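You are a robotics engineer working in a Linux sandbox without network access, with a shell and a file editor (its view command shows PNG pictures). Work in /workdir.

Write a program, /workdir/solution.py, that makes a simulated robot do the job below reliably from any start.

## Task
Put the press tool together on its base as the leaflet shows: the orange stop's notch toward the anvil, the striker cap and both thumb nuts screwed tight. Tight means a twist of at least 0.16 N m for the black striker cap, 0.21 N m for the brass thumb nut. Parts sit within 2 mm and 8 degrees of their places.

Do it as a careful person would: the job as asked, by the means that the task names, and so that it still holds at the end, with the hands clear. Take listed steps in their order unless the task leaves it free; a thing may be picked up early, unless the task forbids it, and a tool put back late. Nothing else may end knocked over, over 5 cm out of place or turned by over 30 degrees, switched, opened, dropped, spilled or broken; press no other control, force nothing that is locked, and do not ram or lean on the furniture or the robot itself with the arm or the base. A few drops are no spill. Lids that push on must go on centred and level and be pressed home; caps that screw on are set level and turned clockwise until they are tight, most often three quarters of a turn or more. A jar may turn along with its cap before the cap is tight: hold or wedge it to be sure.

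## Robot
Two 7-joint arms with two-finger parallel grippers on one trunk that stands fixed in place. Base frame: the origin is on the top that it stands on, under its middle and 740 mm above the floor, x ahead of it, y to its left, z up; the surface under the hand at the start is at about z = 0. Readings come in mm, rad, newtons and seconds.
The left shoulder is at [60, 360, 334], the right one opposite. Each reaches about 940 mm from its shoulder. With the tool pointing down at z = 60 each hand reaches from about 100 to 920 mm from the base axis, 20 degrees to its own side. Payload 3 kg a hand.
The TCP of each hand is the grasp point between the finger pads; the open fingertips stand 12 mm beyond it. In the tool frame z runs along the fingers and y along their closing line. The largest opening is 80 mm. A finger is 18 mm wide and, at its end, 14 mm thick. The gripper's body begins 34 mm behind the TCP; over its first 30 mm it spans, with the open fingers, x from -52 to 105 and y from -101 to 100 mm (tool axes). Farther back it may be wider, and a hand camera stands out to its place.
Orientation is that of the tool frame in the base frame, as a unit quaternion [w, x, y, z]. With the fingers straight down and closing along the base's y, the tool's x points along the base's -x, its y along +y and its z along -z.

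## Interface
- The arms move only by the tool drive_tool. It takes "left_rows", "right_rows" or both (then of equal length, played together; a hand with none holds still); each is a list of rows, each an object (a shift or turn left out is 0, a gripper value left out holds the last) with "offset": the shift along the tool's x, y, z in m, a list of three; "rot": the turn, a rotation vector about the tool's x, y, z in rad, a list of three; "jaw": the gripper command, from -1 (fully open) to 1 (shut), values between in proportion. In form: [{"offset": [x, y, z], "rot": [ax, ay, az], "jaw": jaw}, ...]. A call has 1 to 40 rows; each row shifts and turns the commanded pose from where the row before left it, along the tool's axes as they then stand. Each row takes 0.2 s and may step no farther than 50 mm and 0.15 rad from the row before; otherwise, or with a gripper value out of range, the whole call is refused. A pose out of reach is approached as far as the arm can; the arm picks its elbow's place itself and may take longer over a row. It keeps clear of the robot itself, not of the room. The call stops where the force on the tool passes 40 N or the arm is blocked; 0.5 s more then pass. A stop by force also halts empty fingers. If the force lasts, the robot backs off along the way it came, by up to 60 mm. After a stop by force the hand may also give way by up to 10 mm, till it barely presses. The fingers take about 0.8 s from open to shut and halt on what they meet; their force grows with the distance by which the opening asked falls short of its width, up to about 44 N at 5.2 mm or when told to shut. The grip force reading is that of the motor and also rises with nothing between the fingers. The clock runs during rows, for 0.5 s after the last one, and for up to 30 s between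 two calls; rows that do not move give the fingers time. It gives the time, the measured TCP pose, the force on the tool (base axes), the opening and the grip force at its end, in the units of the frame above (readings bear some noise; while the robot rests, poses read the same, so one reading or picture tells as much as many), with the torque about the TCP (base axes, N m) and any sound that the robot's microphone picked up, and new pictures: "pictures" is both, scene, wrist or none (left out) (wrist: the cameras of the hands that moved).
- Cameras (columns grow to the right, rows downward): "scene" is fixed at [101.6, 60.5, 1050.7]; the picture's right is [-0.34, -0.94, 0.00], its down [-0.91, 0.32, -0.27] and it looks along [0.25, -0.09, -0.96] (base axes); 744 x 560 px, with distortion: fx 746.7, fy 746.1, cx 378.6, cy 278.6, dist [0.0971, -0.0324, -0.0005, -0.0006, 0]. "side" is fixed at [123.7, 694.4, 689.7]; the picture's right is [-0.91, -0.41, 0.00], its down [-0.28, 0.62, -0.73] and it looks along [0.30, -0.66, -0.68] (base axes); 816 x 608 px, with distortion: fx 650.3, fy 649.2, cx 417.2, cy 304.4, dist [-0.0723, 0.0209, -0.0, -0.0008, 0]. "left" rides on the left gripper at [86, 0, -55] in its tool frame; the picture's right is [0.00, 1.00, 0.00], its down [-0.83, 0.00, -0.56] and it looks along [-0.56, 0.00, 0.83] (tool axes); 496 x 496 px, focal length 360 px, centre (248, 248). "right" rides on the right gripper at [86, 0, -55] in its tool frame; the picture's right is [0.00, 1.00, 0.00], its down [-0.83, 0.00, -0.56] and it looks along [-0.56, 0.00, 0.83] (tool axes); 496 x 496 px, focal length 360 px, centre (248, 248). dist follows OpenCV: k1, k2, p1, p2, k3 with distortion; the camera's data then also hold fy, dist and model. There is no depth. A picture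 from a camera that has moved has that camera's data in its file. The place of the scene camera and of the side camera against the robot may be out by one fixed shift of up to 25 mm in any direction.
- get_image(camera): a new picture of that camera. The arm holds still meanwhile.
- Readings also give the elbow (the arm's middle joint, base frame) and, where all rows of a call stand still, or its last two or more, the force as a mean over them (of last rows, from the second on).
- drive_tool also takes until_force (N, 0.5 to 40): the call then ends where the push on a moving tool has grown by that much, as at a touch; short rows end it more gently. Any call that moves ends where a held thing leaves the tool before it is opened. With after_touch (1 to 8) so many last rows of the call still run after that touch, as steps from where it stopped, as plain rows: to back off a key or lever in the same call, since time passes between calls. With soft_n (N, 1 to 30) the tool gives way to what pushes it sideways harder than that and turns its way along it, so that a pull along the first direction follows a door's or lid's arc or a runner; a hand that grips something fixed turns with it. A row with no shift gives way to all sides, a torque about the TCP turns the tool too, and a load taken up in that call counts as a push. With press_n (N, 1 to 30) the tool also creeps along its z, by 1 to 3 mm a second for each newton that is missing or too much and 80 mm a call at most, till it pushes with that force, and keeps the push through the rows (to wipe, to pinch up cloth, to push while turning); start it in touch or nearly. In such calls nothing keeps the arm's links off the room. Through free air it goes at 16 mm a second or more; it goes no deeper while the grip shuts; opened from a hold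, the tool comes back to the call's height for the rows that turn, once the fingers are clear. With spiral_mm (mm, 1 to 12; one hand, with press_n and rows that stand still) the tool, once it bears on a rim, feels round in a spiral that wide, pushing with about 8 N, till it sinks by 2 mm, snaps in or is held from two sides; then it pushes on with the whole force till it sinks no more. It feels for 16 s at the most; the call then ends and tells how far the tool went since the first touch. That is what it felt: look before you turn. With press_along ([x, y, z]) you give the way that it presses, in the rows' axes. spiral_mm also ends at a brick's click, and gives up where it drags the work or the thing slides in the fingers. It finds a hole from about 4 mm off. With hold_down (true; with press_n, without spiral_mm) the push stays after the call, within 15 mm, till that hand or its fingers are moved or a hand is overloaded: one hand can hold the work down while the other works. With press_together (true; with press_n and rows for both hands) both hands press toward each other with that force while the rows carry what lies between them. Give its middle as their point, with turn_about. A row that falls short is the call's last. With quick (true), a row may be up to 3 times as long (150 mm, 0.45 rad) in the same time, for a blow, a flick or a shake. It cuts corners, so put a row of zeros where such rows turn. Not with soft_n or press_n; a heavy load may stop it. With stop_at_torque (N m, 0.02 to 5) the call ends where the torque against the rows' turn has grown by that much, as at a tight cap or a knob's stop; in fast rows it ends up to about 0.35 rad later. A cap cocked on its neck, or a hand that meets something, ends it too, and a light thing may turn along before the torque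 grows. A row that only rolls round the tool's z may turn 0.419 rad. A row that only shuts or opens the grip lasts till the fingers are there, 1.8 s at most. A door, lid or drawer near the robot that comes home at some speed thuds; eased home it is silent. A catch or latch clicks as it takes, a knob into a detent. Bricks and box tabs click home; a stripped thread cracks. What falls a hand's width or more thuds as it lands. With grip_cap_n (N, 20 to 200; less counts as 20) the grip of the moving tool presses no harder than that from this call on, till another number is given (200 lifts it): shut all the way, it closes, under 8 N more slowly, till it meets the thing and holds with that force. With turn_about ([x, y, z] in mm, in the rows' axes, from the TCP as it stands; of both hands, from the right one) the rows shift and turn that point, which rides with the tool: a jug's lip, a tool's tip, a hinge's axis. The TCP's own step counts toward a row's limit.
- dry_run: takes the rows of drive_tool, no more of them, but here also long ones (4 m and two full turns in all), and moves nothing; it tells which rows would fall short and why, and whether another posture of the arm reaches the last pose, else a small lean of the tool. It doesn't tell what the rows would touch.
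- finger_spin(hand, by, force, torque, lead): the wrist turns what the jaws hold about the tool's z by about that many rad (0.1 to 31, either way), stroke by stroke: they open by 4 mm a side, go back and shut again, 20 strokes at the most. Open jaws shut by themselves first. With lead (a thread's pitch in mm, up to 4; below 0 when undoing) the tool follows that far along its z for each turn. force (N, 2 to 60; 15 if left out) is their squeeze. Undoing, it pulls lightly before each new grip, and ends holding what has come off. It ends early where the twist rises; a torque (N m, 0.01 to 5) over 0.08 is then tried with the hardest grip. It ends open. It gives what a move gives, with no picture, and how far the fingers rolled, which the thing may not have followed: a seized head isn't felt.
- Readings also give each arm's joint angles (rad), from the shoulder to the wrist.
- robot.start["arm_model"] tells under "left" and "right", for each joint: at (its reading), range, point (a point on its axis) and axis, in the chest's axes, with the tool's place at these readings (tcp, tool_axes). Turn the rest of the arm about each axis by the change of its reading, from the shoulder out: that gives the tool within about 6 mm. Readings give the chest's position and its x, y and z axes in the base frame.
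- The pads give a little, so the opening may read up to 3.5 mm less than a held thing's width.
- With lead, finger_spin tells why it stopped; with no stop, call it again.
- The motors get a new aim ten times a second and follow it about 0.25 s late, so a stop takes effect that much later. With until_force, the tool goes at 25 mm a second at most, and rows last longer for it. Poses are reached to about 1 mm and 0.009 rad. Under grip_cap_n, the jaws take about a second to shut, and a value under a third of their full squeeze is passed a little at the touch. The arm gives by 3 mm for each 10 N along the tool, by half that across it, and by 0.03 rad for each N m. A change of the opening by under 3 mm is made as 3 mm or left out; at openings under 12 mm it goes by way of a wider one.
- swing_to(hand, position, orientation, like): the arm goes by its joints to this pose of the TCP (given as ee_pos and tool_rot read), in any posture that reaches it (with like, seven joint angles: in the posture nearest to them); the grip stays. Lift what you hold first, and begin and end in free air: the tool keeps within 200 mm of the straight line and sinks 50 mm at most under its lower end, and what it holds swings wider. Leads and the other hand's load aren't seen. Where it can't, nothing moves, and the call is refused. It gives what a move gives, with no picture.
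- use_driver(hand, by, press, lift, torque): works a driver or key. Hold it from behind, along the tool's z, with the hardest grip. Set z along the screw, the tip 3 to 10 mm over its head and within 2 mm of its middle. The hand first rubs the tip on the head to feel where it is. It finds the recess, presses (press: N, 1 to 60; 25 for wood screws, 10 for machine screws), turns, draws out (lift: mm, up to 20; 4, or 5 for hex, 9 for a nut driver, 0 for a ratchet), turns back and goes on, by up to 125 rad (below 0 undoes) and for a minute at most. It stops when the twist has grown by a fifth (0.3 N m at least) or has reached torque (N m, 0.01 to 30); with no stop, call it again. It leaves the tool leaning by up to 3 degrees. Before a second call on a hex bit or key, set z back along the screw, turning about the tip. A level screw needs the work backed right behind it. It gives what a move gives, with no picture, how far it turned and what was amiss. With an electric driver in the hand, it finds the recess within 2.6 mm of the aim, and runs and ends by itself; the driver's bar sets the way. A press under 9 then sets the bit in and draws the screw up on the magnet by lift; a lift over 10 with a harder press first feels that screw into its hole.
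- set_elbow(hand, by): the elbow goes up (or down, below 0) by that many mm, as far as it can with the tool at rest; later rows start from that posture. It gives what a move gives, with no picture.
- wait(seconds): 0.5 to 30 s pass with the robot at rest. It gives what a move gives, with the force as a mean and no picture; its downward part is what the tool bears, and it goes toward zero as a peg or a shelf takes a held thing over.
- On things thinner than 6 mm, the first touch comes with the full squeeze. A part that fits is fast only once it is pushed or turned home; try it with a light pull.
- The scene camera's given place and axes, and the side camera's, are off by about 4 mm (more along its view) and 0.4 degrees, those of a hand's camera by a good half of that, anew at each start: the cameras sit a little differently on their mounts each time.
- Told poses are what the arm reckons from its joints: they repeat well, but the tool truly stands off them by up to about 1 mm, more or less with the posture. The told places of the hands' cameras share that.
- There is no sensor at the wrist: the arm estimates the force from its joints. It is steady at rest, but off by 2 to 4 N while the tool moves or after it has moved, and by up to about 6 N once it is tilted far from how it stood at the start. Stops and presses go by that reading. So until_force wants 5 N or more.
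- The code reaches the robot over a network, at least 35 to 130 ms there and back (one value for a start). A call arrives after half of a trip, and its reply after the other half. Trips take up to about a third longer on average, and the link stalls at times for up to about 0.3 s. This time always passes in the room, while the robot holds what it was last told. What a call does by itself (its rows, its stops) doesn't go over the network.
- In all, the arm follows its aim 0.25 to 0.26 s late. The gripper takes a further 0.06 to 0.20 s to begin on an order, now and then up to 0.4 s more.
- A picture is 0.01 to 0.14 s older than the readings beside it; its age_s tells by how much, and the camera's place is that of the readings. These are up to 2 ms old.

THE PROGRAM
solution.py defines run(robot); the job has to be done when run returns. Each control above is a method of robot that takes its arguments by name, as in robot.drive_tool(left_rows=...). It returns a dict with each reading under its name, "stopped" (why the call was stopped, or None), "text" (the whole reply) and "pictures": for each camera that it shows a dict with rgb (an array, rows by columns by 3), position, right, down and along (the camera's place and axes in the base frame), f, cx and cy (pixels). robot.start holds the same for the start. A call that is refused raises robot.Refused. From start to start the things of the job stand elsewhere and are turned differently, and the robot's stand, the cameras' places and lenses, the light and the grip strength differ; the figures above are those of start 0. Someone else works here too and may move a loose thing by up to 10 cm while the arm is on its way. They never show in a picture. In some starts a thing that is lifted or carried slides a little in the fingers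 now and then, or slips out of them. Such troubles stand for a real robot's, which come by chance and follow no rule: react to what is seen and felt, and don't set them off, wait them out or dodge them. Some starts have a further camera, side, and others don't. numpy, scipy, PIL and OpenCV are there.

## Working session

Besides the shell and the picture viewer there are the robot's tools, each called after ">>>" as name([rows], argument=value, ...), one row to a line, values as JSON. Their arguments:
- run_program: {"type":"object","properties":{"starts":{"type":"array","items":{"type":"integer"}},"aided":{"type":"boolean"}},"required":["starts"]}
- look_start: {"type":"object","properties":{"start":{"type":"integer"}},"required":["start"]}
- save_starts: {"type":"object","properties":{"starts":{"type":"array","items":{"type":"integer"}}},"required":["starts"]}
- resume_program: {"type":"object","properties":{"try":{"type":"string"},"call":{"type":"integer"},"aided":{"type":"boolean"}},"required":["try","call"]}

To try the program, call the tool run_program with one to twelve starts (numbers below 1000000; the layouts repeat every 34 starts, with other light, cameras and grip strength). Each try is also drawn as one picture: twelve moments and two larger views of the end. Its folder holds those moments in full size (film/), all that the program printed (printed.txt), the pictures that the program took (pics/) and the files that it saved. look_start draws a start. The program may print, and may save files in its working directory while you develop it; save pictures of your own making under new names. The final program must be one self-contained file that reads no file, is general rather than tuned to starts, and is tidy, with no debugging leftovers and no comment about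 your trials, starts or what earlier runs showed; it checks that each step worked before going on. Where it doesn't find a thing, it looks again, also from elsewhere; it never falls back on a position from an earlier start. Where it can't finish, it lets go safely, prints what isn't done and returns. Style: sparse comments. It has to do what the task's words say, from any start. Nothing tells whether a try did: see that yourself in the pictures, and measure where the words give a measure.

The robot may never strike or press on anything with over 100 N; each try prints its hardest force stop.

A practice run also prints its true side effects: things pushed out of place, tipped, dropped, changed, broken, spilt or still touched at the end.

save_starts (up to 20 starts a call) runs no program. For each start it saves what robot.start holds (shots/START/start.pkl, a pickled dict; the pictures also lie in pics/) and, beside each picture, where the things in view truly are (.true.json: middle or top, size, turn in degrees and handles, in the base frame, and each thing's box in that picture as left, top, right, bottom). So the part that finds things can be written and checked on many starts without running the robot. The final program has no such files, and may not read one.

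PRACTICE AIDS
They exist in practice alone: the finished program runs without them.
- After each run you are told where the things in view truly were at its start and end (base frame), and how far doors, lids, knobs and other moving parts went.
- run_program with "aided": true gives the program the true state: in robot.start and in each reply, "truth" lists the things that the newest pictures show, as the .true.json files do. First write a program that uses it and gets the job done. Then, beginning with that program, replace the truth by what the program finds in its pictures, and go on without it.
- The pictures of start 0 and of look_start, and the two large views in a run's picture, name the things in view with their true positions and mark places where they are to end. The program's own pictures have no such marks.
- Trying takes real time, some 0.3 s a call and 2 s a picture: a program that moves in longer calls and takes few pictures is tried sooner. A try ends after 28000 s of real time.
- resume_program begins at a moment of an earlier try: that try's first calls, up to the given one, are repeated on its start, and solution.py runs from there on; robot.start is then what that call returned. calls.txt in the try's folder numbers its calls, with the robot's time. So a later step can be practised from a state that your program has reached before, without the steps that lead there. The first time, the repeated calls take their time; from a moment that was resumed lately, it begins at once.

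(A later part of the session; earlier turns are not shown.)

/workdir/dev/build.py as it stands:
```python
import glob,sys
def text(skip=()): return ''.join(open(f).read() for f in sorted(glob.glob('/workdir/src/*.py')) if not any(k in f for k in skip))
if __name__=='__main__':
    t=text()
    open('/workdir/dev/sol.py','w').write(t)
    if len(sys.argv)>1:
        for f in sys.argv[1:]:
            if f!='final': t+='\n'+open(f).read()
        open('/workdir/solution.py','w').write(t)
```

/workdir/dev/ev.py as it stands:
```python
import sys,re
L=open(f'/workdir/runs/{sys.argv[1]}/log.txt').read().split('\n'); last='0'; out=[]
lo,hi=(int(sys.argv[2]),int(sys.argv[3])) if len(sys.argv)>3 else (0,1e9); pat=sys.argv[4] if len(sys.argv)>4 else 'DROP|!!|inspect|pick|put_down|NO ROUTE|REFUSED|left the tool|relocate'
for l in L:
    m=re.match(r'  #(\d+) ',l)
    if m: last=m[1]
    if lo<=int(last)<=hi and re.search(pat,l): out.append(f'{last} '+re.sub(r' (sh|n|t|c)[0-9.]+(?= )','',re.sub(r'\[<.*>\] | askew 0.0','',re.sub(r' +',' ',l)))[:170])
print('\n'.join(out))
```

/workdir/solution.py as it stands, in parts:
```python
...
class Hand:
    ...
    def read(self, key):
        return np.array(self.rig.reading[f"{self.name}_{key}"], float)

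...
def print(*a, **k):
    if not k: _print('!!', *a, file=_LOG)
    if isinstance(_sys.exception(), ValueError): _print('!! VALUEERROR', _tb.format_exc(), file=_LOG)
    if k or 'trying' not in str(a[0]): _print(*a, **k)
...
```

View /workdir/view/a.png

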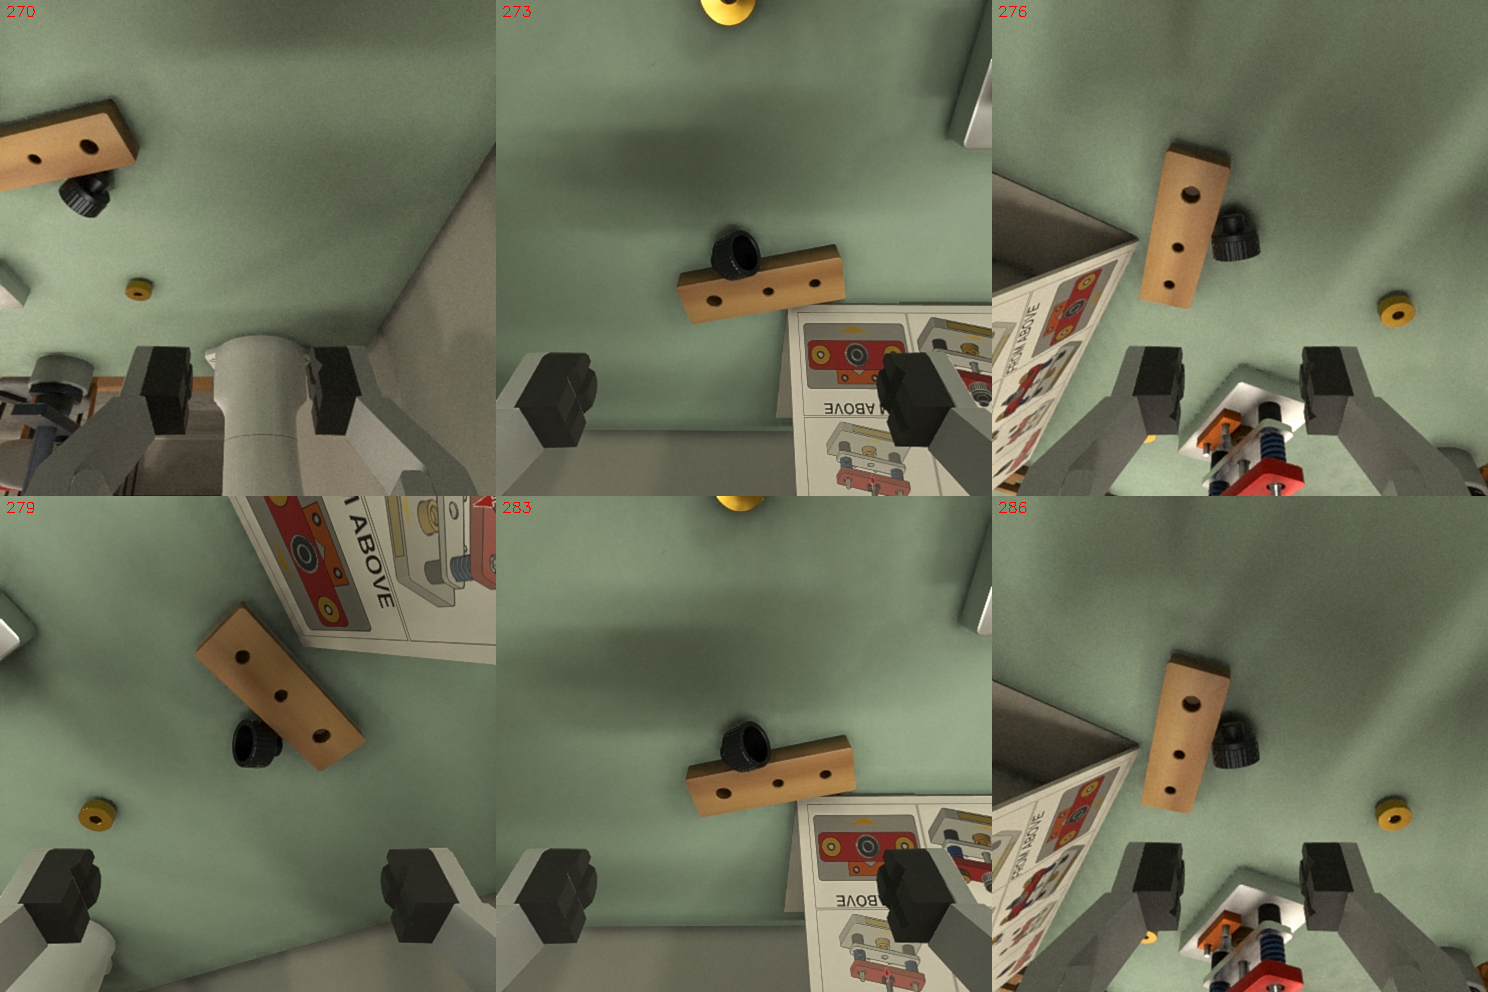

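```bash
cd /workdir && python3 dev/ev.py 038_start344 630 680 '^[^ ]|REFUSED' | cut -c1-200 | grep -v REFUSED | head -50; cat src/40_hand.py | sed -n 1,60p; cat src/45_rig.py
```

```text
634 < twist_borne -> 0.53 0.0s
637 < find_base -> True <base [264.1 13.5 60.8] tilt 0 s0.34 err [ 0.1 1.5 -0.2] true tilt 0> 0.2s
637 < height_over_seat -> 0.07 <nut [263.9 73.1 112.1] tilt 0 s0.83 err [-0.1 1.1 0.1] true tilt 0> <nut [263.9 73.1 112.1] tilt 0 s0.82 err [-0.1 1.1 0.1] true tilt 0> 0.1s
637 < measure -> 0.07 0.3s
637 < direct_pick -> None 0.8s
637 > set_aside <nut [90.3 50.8 15.7] tilt 90 s0.56 err [-0.7 0.8 0.7] true tilt 90>
637 > find_near [86.1 57.6 15.7]
639 > search []
639 < inventory {'nut': 1} missing {} -590.0 695.0 0.1s
669 < inspect <nut [90.2 50.5 15.7] tilt 90 s0.47 err [-0.8 0.5 0.7] true tilt 90> kept 5.0s
669 !! no hand can take the nut; trying again
669 > recover seat:nut
670 < direct_pick -> None 0.9s
670 > set_aside <nut [90.2 50.5 15.7] tilt 90 s0.47 err [-0.8 0.5 0.7] true tilt 90>
670 > find_near [85.9 57.2 15.7]
672 > search []
672 < inventory {'nut': 1} missing {'nut': 1} -590.0 695.0 0.1s
675 > search []
675 < inventory {'nut': 1} missing {'nut': 1} -590.0 695.0 0.1s
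678 > search []
678 < inventory {'nut': 1} missing {'nut': 1} -590.0 695.0 0.1s
678 !! no hand can take the nut; trying again
678 > recover seat:nut
679 > find_lost nut [ 275. -185. 0.]


# ---------------------------------------------------------------- hands

CAMERA_MOUNT = Pose((86, 0, -55), rot_y(-np.arcsin(0.5623)) @ rot_z(np.pi / 2))
OPEN = 80.0
OPEN_PADS = Shape([], [stroke(*[(x, s * y, z) for x, y, z in line], step=0.7) for s in (1, -1) for line in (
    ((8.7, 43.5, 9.5), (8.7, 49, 9.5)), ((8.7, 49.4, 9), (8.7, 49.5, -3)), ((6, 49.3, -4.8), (-7.5, 49.3, -4.8)),
    ((-10.15, 49, -4.8), (-10.15, 41, -4.8)), ((-8.7, 40.15, -4), (-8.7, 40.15, 1)))])


def finger_shape(gap):
    return Shape([Solid(half, (outer - inner) / 2, 0, z0, z1, y=s * (gap + inner + outer) / 2) for s in (1, -1)
                  for half, inner, outer, z0, z1 in ((9, 0, 15.5, -5, 12), (10, 9, 22, -14, -4), (10.5, 12, 27, -34, -13))])


class Links:
    """An arm as a chain of balls that hide things in pictures."""

    def __init__(self, balls):
        self.balls = balls

    def hides(self, points, eye):
        centres, length = self.balls[:, :3] - eye, np.linalg.norm(points - eye, axis=1, keepdims=True)
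        along = (points - eye) / length @ centres.T
        return ((along > 0) & (along < length) & ((centres ** 2).sum(1) - along ** 2 < self.balls[:, 3] ** 2)).any(1)


class Hand:
    """One arm with its gripper and camera."""

    def __init__(self, rig, name):
        self.rig, self.name = rig, name
        self.arm = Arm(rig.reading["arm_model"][name], rig.reading["chest position"])
        self.aim = self.pose
        self.mount, self.mount_share = CAMERA_MOUNT, 0.5
        self.table = None
        self.load = None

    def read(self, key):
        return np.array(self.rig.reading[f"{self.name}_{key}"], float)

    @property
    def pose(self):
        return Pose(self.read("ee_pos"), Rotation.from_quat(np.roll(self.read("tool_rot"), -1)).as_matrix())

    @property
    def q(self):
        return self.read("joint angles") * self.arm.signs

    @property
    def gap(self):
        return float(self.read("finger_gap"))

    def holds(self, width):
        return abs(self.gap + 1.5 - width) < 4.5 and self.read("grip_force") > 5

    def balls(self):
        return hand_balls(self.gap, self.load)



class Leg:
    """Poses that a hand runs through with a given opening, and the pose of the part at the last of them.

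    Once it is planned, `hand` is the hand and `q` its posture at the first pose.
    """

    def __init__(self, cost, poses, gap, part=None):
        self.cost, self.poses, self.gap, self.part = cost, poses, gap, part
        self.hand = self.q = None


def best_leg(planner, hand, options, limit=np.inf):
    """The cheapest of the legs that the arm can run, or None."""
    best = None
    least = {end: planner.least_cost(end, hand.q) for end in {option.poses[-1] for option in options}}
    for option in sorted(options, key=lambda leg: leg.cost + least[leg.poses[-1]]):
        if option.cost + least[option.poses[-1]] + 0.2 >= limit:
            break
        found = planner.reach(option.poses, hand_balls(option.gap), hand.q, limit - option.cost)
        if found:
            best = copy.copy(option)
            best.cost, best.hand, best.q = found[0] + option.cost, hand, found[1]
            limit = best.cost
    return best


class Rig:
    """The robot, its latest readings and what it knows of the room."""

    def __init__(self, robot):
        self.robot, self.reading = robot, dict(robot.start)
        self.hands = [Hand(self, name) for name in ("left", "right")]
        self.room = Room()
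        self.rng = np.random.default_rng(0)
        self.bumps = 0

    def call(self, control, **arguments):
        """Runs a control; returns why it was stopped or refused, or None."""
        try:
            reply = getattr(self.robot, control)(**arguments)
        except self.robot.Refused as refusal:
            return f"refused: {refusal}"
        self.reading.update(reply)
        return reply["stopped"]

    def other(self, hand):
        return self.hands[hand is self.hands[0]]

    def planner(self, hand, skip=(), as_it_stands=False):
        other = self.other(hand)
        return Planner(hand.arm, self.room, other.arm, other.q if as_it_stands else None, skip)

    def make_way(self, hand, postures):
        """Parks the other arm, if need be, clear of the postures that this one is to take."""
        other = self.other(hand)
        wanted = np.concatenate([body_balls(hand.arm, q) for q in [hand.q] + list(postures)])

        def room_left(q):
            balls = body_balls(other.arm, q)[FIRST_UPPER + 3:]
            apart = np.linalg.norm(balls[:, None, :3] - wanted[:, :3], axis=-1) - balls[:, 3:] - wanted[:, 3]
            return min(apart.min(), 130)

        best = room_left(other.q) + 30
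        if best < 130 or other.pose.pos[2] < 300:
            clear = self.planner(other).gap(np.array(PARKED), other.balls()) > 20
            for q in sorted(itertools.compress(PARKED, clear), key=lambda q: -room_left(q)):
                if (room_left(q) > best or other.pose.pos[2] < 300) and self.swing(other, q):
                    break

    def hop(self, hand, goal, halvings=3):
        """Swings straight to a posture, by halves where the robot refuses the whole; False if it doesn't get there."""
        half = (hand.q + goal) / 2
        stopped = hand.swing(goal)
        if stopped and not stopped.startswith("refused"):
            self.bumps += 1
            raise (Trouble if self.bumps < 6 else Hopeless)(f"the {hand.name} arm was stopped on its way: {stopped}")
        return not stopped or halvings > 0 and all(self.hop(hand, q, halvings - 1) for q in (half, goal))

    def swing(self, hand, goal):
        """Takes an arm to a posture by a clear way; False if there is none."""
        for _ in range(4):
            if np.abs(hand.q - goal).max() < 0.03:
                return True
            route = self.planner(hand, as_it_stands=True).route(hand.q, goal, hand.balls(), self.rng)
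            if route is None:
                break
            if hand.load:
                route = [q for a, b in zip([hand.q] + route, route) for q in hand.arm.hops(a, b)]
            for q in route:
                if not self.hop(hand, q):
                    break
                if q is not route[-1] and np.abs(hand.arm.balls(hand.q) - hand.arm.balls(q)).max() > 40:
                    break
            else:
                return True
        return False

    def go(self, hand, goal, later=()):
        self.make_way(hand, [goal, *later])
        if not self.swing(hand, goal):
            hand.arm.shunned = np.r_[hand.arm.shunned, [goal]]
            raise Trouble(f"the {hand.name} arm finds no clear way")

    def look_at(self, target, distance, bearing=None, hands=None):
        """A list with a picture of a spot, looking along the bearing if an arm can; empty if no arm gets there."""
        options = []
        for lean, yaw in itertools.product((-0.3, 0.0), np.arange(12) * np.pi / 6):
            rot = rot_z(yaw) @ TOOL_DOWN @ rot_y(lean)
            tool = Pose(target - rot @ CAMERA_MOUNT(distance * UP), rot)
            options.append(Leg(0 if bearing is None else 1.5 * abs(wrap(yaw - bearing)), [tool], OPEN))
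        legs = [best_leg(self.planner(hand), hand, options) for hand in hands or self.hands if not hand.load]
        for leg in sorted(filter(None, legs), key=lambda leg: leg.cost):
            self.make_way(leg.hand, [leg.q])
            if self.swing(leg.hand, leg.q):
                return [leg.hand.picture()]
        return []
```

```bash
cd /workdir && cat src/25_plan.py
```

```text
# ---------------------------------------------------------------- clearance and planning

def box_balls(x, y, z, radius, spacing):
    """Balls that line the faces of a box given by its three spans."""
    axes = [np.linspace(lo + radius, hi - radius, max(int(np.ceil((hi - lo - 2 * radius) / spacing)), 1) + 1)
            for lo, hi in map(sorted, (x, y, z))]
    grid = np.stack(np.meshgrid(*axes), -1).reshape(-1, 3)
    grid = grid[((grid == grid.min(0)) | (grid == grid.max(0))).any(1)]
    return np.c_[grid, np.full(len(grid), radius)]


HAND_BODY = np.concatenate([
    box_balls((-21, 21), (-103, 103), (-52, -34), 7, 9),
    box_balls((-22, 22), (-103, 103), (-118, -44), 21, 14),
    box_balls((-32, 32), (-45, 45), (-125, -70), 24, 16),
    box_balls((-52, -28), (-16, 16), (-83, -44), 2, 8),
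    box_balls((75, 111), (-16, 16), (-86, -49), 4, 8),
    [(x, 0, -95 + (x - 28) * 0.39, 8) for x in range(28, 85, 6)]])
HAND_CORE = np.array([(0, y, z, 24) for y in (-80, -40, 0, 40, 80) for z in (-55, -92)]
                     + [(93, 0, -67, 22), (55, 0, -84, 10), (-40, 0, -62, 22), (0, 0, -10, 24)], float)
HAND_MIDDLE, HAND_RADIUS = vec(0, 0, -50), 135.0
FAR = 40.0


@functools.lru_cache(maxsize=64)
def finger_balls(gap):
    blocks = ((9, 0, 15, (-5, 12)), (10, 6, 21, (-14, -4)), (10.5, 10, 27, (-34, -13)))
    return np.concatenate([box_balls((-half, half), (s * (gap / 2 + inner), s * (gap / 2 + outer)), z, 2, 6)
                           for s in (1, -1) for half, inner, outer, z in blocks])


def hand_balls(gap, load=None):
    """The hand in the tool's frame, with a held thing whose pose is given in that frame."""
    held = [np.c_[load.pose(load.shape.corners), np.zeros(len(load.shape.corners))]] if load else []
    return np.concatenate([HAND_BODY, finger_balls(gap)] + held)


def fixture(solids, pose, doubt):
    return Thing("fixture", pose, doubt, Shape(solids))


def arm_mount(shoulder, doubt):
    return fixture([drum(74, 0, 135), drum(62, 0, 270), Solid(75, 92, 25, 0, 15, x=-78), Solid(70, 70, 25, 0, 95, x=-75)],
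                   flat_pose(*shoulder[:2]), doubt)


def both_mounts(doubt):
    return [arm_mount((60, y), doubt) for y in (360, -360)]


MAST = [fixture([drum(50, 0, 80), Solid(82, 27, 4, 96, 118, x=-8)], Pose(), 10.0),
        fixture([Solid(17, 17, 3, 0, 720)], Pose((0, 0, 116), rot_y(-0.2)), 14.0),
        fixture([Solid(60, 110, 10, 810, 920, x=-130)], Pose(), 14.0)]


class Room:
    """What is known of the table: its bounds and the things on it."""

    def __init__(self):
        self.right_wall, self.back_wall = -490.0, 690.0
        self.things = []

    def of(self, kind):
        return [t for t in self.things if t.kind == kind]

    def wall_gap(self, points):
        return np.minimum(points[..., 1] - self.right_wall, self.back_wall - points[..., 0])

    def workable(self, points):
        """Which points of the top are far enough from its edges and from the robot for a hand to get there."""
        inside = (self.wall_gap(points) > 30) & (points[..., 0] > -20) & (points[..., 1] < 720)
        return inside & np.all([t.distance(points) > 0 for t in MAST[:1] + both_mounts(20.0)], axis=0)


def body_balls(arm, q):
    return np.r_[np.c_[arm.balls(q), LINK_BALLS[:, 4]], np.c_[arm.tool(q)(HAND_CORE[:, :3]), HAND_CORE[:, 3]]]


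PARKED = [vec(turn, back, 0, bend, 0, wrist, 0) for back, bend, wrist in ((-0.35, 1.75, 1.5), (-0.45, 1.0, 1.9))
          for turn in (0, -0.7, 0.7, -1.4, 1.4)]


class Obstacles:
    """The solids of some things, each with an upright box round it for a quick first test."""

    def __init__(self, things):
        pairs = [(thing, solid) for thing in things for solid in thing.shape.solids]
        self.solids = [(thing.pose.inverse(), solid, thing.doubt) for thing, solid in pairs]
        self.centres = np.array([thing.pose(solid.centre) for thing, solid in pairs])
        self.halves = np.array([np.abs(thing.pose.rot) @ solid.half + thing.doubt + FAR for thing, solid in pairs])

    def gap(self, points, radii):
        """The least distance of each batch of balls, or FAR."""
        flat, sizes = points.reshape(-1, 3), np.tile(radii, len(points))
        low, high = (np.ascontiguousarray(flat.T) + s * sizes for s in (-1, 1))
        first, last, gaps = self.centres - self.halves, self.centres + self.halves, np.full(len(flat), FAR)
        for k in np.flatnonzero(((first < high.max(1)) & (last > low.min(1))).all(1)):
            near = np.flatnonzero(((first[k, :, None] < high) & (last[k, :, None] > low)).all(0))
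            if len(near):
                inverse, solid, doubt = self.solids[k]
                gaps[near] = np.minimum(gaps[near], solid.distance(inverse(flat[near])) - doubt - sizes[near])
        return gaps.reshape(len(points), -1).min(1)


class Planner:
    """Finds postures and ways for one arm. With no posture given, the other arm is taken to make way."""

    def __init__(self, arm, room, other_arm, other_q=None, skip=()):
        self.arm, self.room = arm, room
        self.mount = Obstacles([arm_mount(arm.shoulder, 25.0)])
        self.obstacles = Obstacles(MAST + [arm_mount(other_arm.shoulder, 29.0)] + [t for t in room.things if t not in skip])
        shoulder_only = body_balls(other_arm, PARKED[0])[:FIRST_UPPER + 3]
        self.other = shoulder_only if other_q is None else body_balls(other_arm, other_q)
        self.other[:FIRST_UPPER, 3] += 17

    def other_gap(self, points):
        squares = (points ** 2).sum(-1)[..., None] - 2 * points @ self.other[:, :3].T + (self.other[:, :3] ** 2).sum(1)
        return (np.sqrt(np.maximum(squares, 0)) - self.other[:, 3]).min(-1) - 24

    def hand_gap(self, places, rots, balls):
        """Clearance of the hand at a batch of tool poses; the table counts only when it is touched."""
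        points, radii = places[:, None] + balls[:, :3] @ rots.transpose(0, 2, 1), balls[:, 3]
        over_table = (points[..., 2] - radii).min(1)
        gap = np.minimum(self.obstacles.gap(points, radii), self.mount.gap(points, radii))
        gap = np.minimum(gap, (self.room.wall_gap(points) - radii).min(1))
        near = self.other_gap(places + rots @ HAND_MIDDLE) < HAND_RADIUS + gap
        gap[near] = np.minimum(gap[near], (self.other_gap(points[near]) - radii).min(1))
        return np.where(over_table < -0.01, over_table, gap)

    def arm_gap(self, q):
        """Clearance of the links at a batch of postures, from the room and from the robot."""
        centres, radii = self.arm.balls(q), LINK_BALLS[:, 4]
        moving, sizes = centres[:, FIRST_UPPER:], radii[FIRST_UPPER:]
        gap = (np.min([self.room.wall_gap(moving), moving[..., 2] - 30, self.other_gap(moving)], axis=0) - sizes).min(1)
        gap = np.minimum(gap, self.obstacles.gap(moving, sizes))
        gap = np.minimum(gap, self.mount.gap(centres[:, FIRST_FORE:], radii[FIRST_FORE:]))
        places, rots = self.arm.frames(q)
        hand = places[:, 6:] + HAND_CORE[:, :3] @ rots[:, 6].transpose(0, 2, 1)
        ends = np.concatenate([centres[:, FIRST_WRIST:], hand], 1)
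        near = slice(0, FIRST_UPPER + 3)
        apart = np.linalg.norm(ends[:, :, None] - centres[:, None, near], axis=-1)
        own = apart - np.r_[radii[FIRST_WRIST:], HAND_CORE[:, 3]][:, None] - radii[near]
        return np.minimum(gap, (own - np.where(np.arange(near.stop) < FIRST_UPPER, 27, 10)).min((1, 2)))

    def gap(self, q, balls):
        places, rots = self.arm.frames(q)
        return np.minimum(self.arm_gap(q), self.hand_gap(places[:, 6], rots[:, 6], balls))

    def strain(self, q, gap=FAR):
        """How awkward postures are."""
        twisted = 0.35 * np.abs(q[:, 2]) + 0.45 * np.abs(q[:, 4]) + 0.15 * np.abs(q[:, 0])
        stretched = 2 * np.maximum(1.0 - q[:, 3], 0)
        cramped = 8 * np.maximum(0.25 - self.arm.slack(q), 0) + 3 * np.maximum(-0.6 - q[:, 1], 0) + 0.04 * (FAR - gap)
        shunned = (np.abs(q[:, None] - self.arm.shunned)[..., :6].max(-1) < 0.4).sum(1)
        return twisted + stretched + cramped + 6 * self.arm.folded(q) + 4 * shunned

    def fit_postures(self, pose):
        q = self.arm.postures(pose, 0.03)
        return q[(self.arm.slack(q) > 0.05) & (q[:, 3] > 0.62)]

    def least_cost(self, pose, now):
        """About the least that it can cost to reach a pose."""
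        q = self.fit_postures(pose)
        return (self.strain(q) + 0.08 * np.abs(q - now).sum(1)).min(initial=np.inf)

    def reach(self, poses, balls, now, limit):
        """The cost and the first posture of the best way to run through poses, or None if it is over the limit."""
        steps = [poses[0]]
        for a, b in zip(poses, poses[1:]):
            length, angle = a.apart(b)
            count = int(max(length / 35, angle / 0.3)) + 1
            steps += [a.toward(b, (i + 1) / count) for i in range(count)]
        hand = self.hand_gap(np.array([p.pos for p in steps]), np.array([p.rot for p in steps]), balls).min()
        if hand < 0:
            return None
        tightness = 3 / (1.5 + hand)
        q = self.fit_postures(steps[-1])
        q = q[self.strain(q) + tightness < limit]
        cost = np.zeros(len(q))
        for pose in steps[::-1]:
            if not len(q):
                return None
            q, good = self.arm.follow(q, pose)
            gap = self.arm_gap(q)
            cost = np.maximum(cost, self.strain(q, gap))
            order = np.argsort(cost)
            order = order[(good & (gap > 0) & (self.arm.slack(q) > 0.05) & (cost + tightness < limit))[order]]
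            keep = np.r_[order[:6], order[6::max(len(order) // 14, 1)]]
            q, cost = q[keep], cost[keep]
        cost = cost + 0.08 * np.abs(q - now).sum(1) + tightness
        return (cost.min(), q[cost.argmin()]) if (cost < limit).any() else None

    def swing_is_clear(self, a, b, balls, margins):
        """Whether the straight way between two postures is clear and keeps the tool near its chord."""
        share = np.linspace(0, 1, int(np.abs(b - a).max() / 0.05) + 3)
        q = a + share[:, None] * (b - a)
        places = self.arm.frames(q)[0][:, 6]
        chord = places[0] + share[:, None] * (places[-1] - places[0])
        if np.linalg.norm(places - chord, axis=1).max() > 170 or places[:, 2].min() < places[[0, -1], 2].min() - 35:
            return False
        travel = np.abs(b - a).max() * share
        wanted = np.minimum(np.minimum(margins[0] - 2 + 12 * travel, margins[1] - 2 + 12 * travel[::-1]), 14)
        return all((self.gap(q[k::3], balls) > wanted[k::3]).all() for k in (1, 2, 0))

    def waypoints(self, start, goal, spread, rng):
        """Postures over both ends and strewn about the way between them, half of them tilted like the ends."""
        share = np.r_[0, 1, np.clip(rng.uniform(-0.1, 1.1, 60), 0, 1)][:, None]
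        q = start + share * (goal - start)
        q[2:] += rng.normal(0, spread, (60, 7)) * (0.7, 0.5, 0.7, 0.5, 1.0, 0.6, 0.7)
        places, rots = (values[:, 6] for values in self.arm.frames(q))
        up = apply(rots, unit(rots[0, 2] + share * (rots[1, 2] - rots[0, 2])))
        places[2:, 2] = np.maximum(places[:2, 2].min(), 110) + spread * 200 * rng.random(60)
        places[:2, 2] += spread * 130
        tidy = self.arm.follow(q, Pose(places, from_rotvec(np.cross(up, UP)) @ rots))[0]
        q = np.r_[tidy[:2], rng.permutation(np.r_[tidy[2:32], q[32:]])]
        q = np.clip(q, self.arm.low + 0.07, self.arm.high - 0.07)
        return q[(self.arm.frames(q)[0][:, 6, 2] > 70) & (self.arm.folded(q) < 0.5)]

    def route(self, start, goal, balls, rng):
        """Postures to swing through from start to goal, or None."""
        nodes, blocked = np.array([start, goal]), set()
        for spread in (0, 0.4, 0.25, 0.9, 1.6):
            if spread:
                extra = self.waypoints(start, goal, spread, rng)
                nodes = np.r_[nodes, extra[self.gap(extra, balls) > 10][:26]]
            margins = self.gap(nodes, balls)
            places, rots = (values[:, 6] for values in self.arm.frames(nodes))
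            toll = 0.4 + np.maximum(places[:, 2] - max(places[:2, 2].max(), 150), 0) / 200
            toll += 2 * np.linalg.norm(rots[:, None, 2] - rots[:2, 2], axis=-1).min(1)
            length = np.linalg.norm(nodes[:, None] - nodes, axis=-1)
            queue, done, budget = [(length[0, 1], 0.0, (0,))], set(), len(blocked) + 200
            while queue and len(blocked) < budget:
                _, spent, path = heapq.heappop(queue)
                last, hop = path[-1], list(path[-2:])
                if last in done or path[-2:] in blocked:
                    continue
                if last and not self.swing_is_clear(*nodes[hop], balls, margins[hop]):
                    blocked.add(path[-2:])
                    continue
                if last == 1:
                    return list(nodes[list(path[1:])])
                done.add(last)
                for n in set(range(len(nodes))) - done:
                    cost = spent + length[last, n] + toll[n] * (n != 1)
                    heapq.heappush(queue, (cost + 1.5 * length[n, 1], cost, path + (n,)))
        return None
```

```bash
cd /workdir && python3 dev/build.py final && wc -l solution.py && awk 'length>124' solution.py | wc -l && python3 -m pyflakes solution.py 2>/dev/null; python3 - <<'E'
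import ast,re,collections
s=open('/workdir/solution.py').read()
t=ast.parse(s)
names=[n.name for n in ast.walk(t) if isinstance(n,(ast.FunctionDef,ast.ClassDef))]+[x.id for n in t.body if isinstance(n,ast.Assign) for y in n.targets for x in ast.walk(y) if isinstance(x,ast.Name)]
print([n for n in set(names) if len(re.findall(r'\b'+n+r'\b',s))<2])
E
grep -n "open(\|truth\|log(" solution.py; md5sum solution.py; cp solution.py dev/final_v2.py
```

```text
2364 solution.py
0
['__matmul__', '__call__']
707:        log = np.log((smooth + 8) / (self.table + 8))
716:        chroma = np.log((colours[:, [0, 2]] + 8) / (colours[:, 1:2] + 8))
720:            green = np.linalg.norm(chroma - np.log((known[[0, 2]] + 8) / (known[1] + 8)), axis=1) < 0.06
2d789ceab37492d06f792ec84718dab3  solution.py
```

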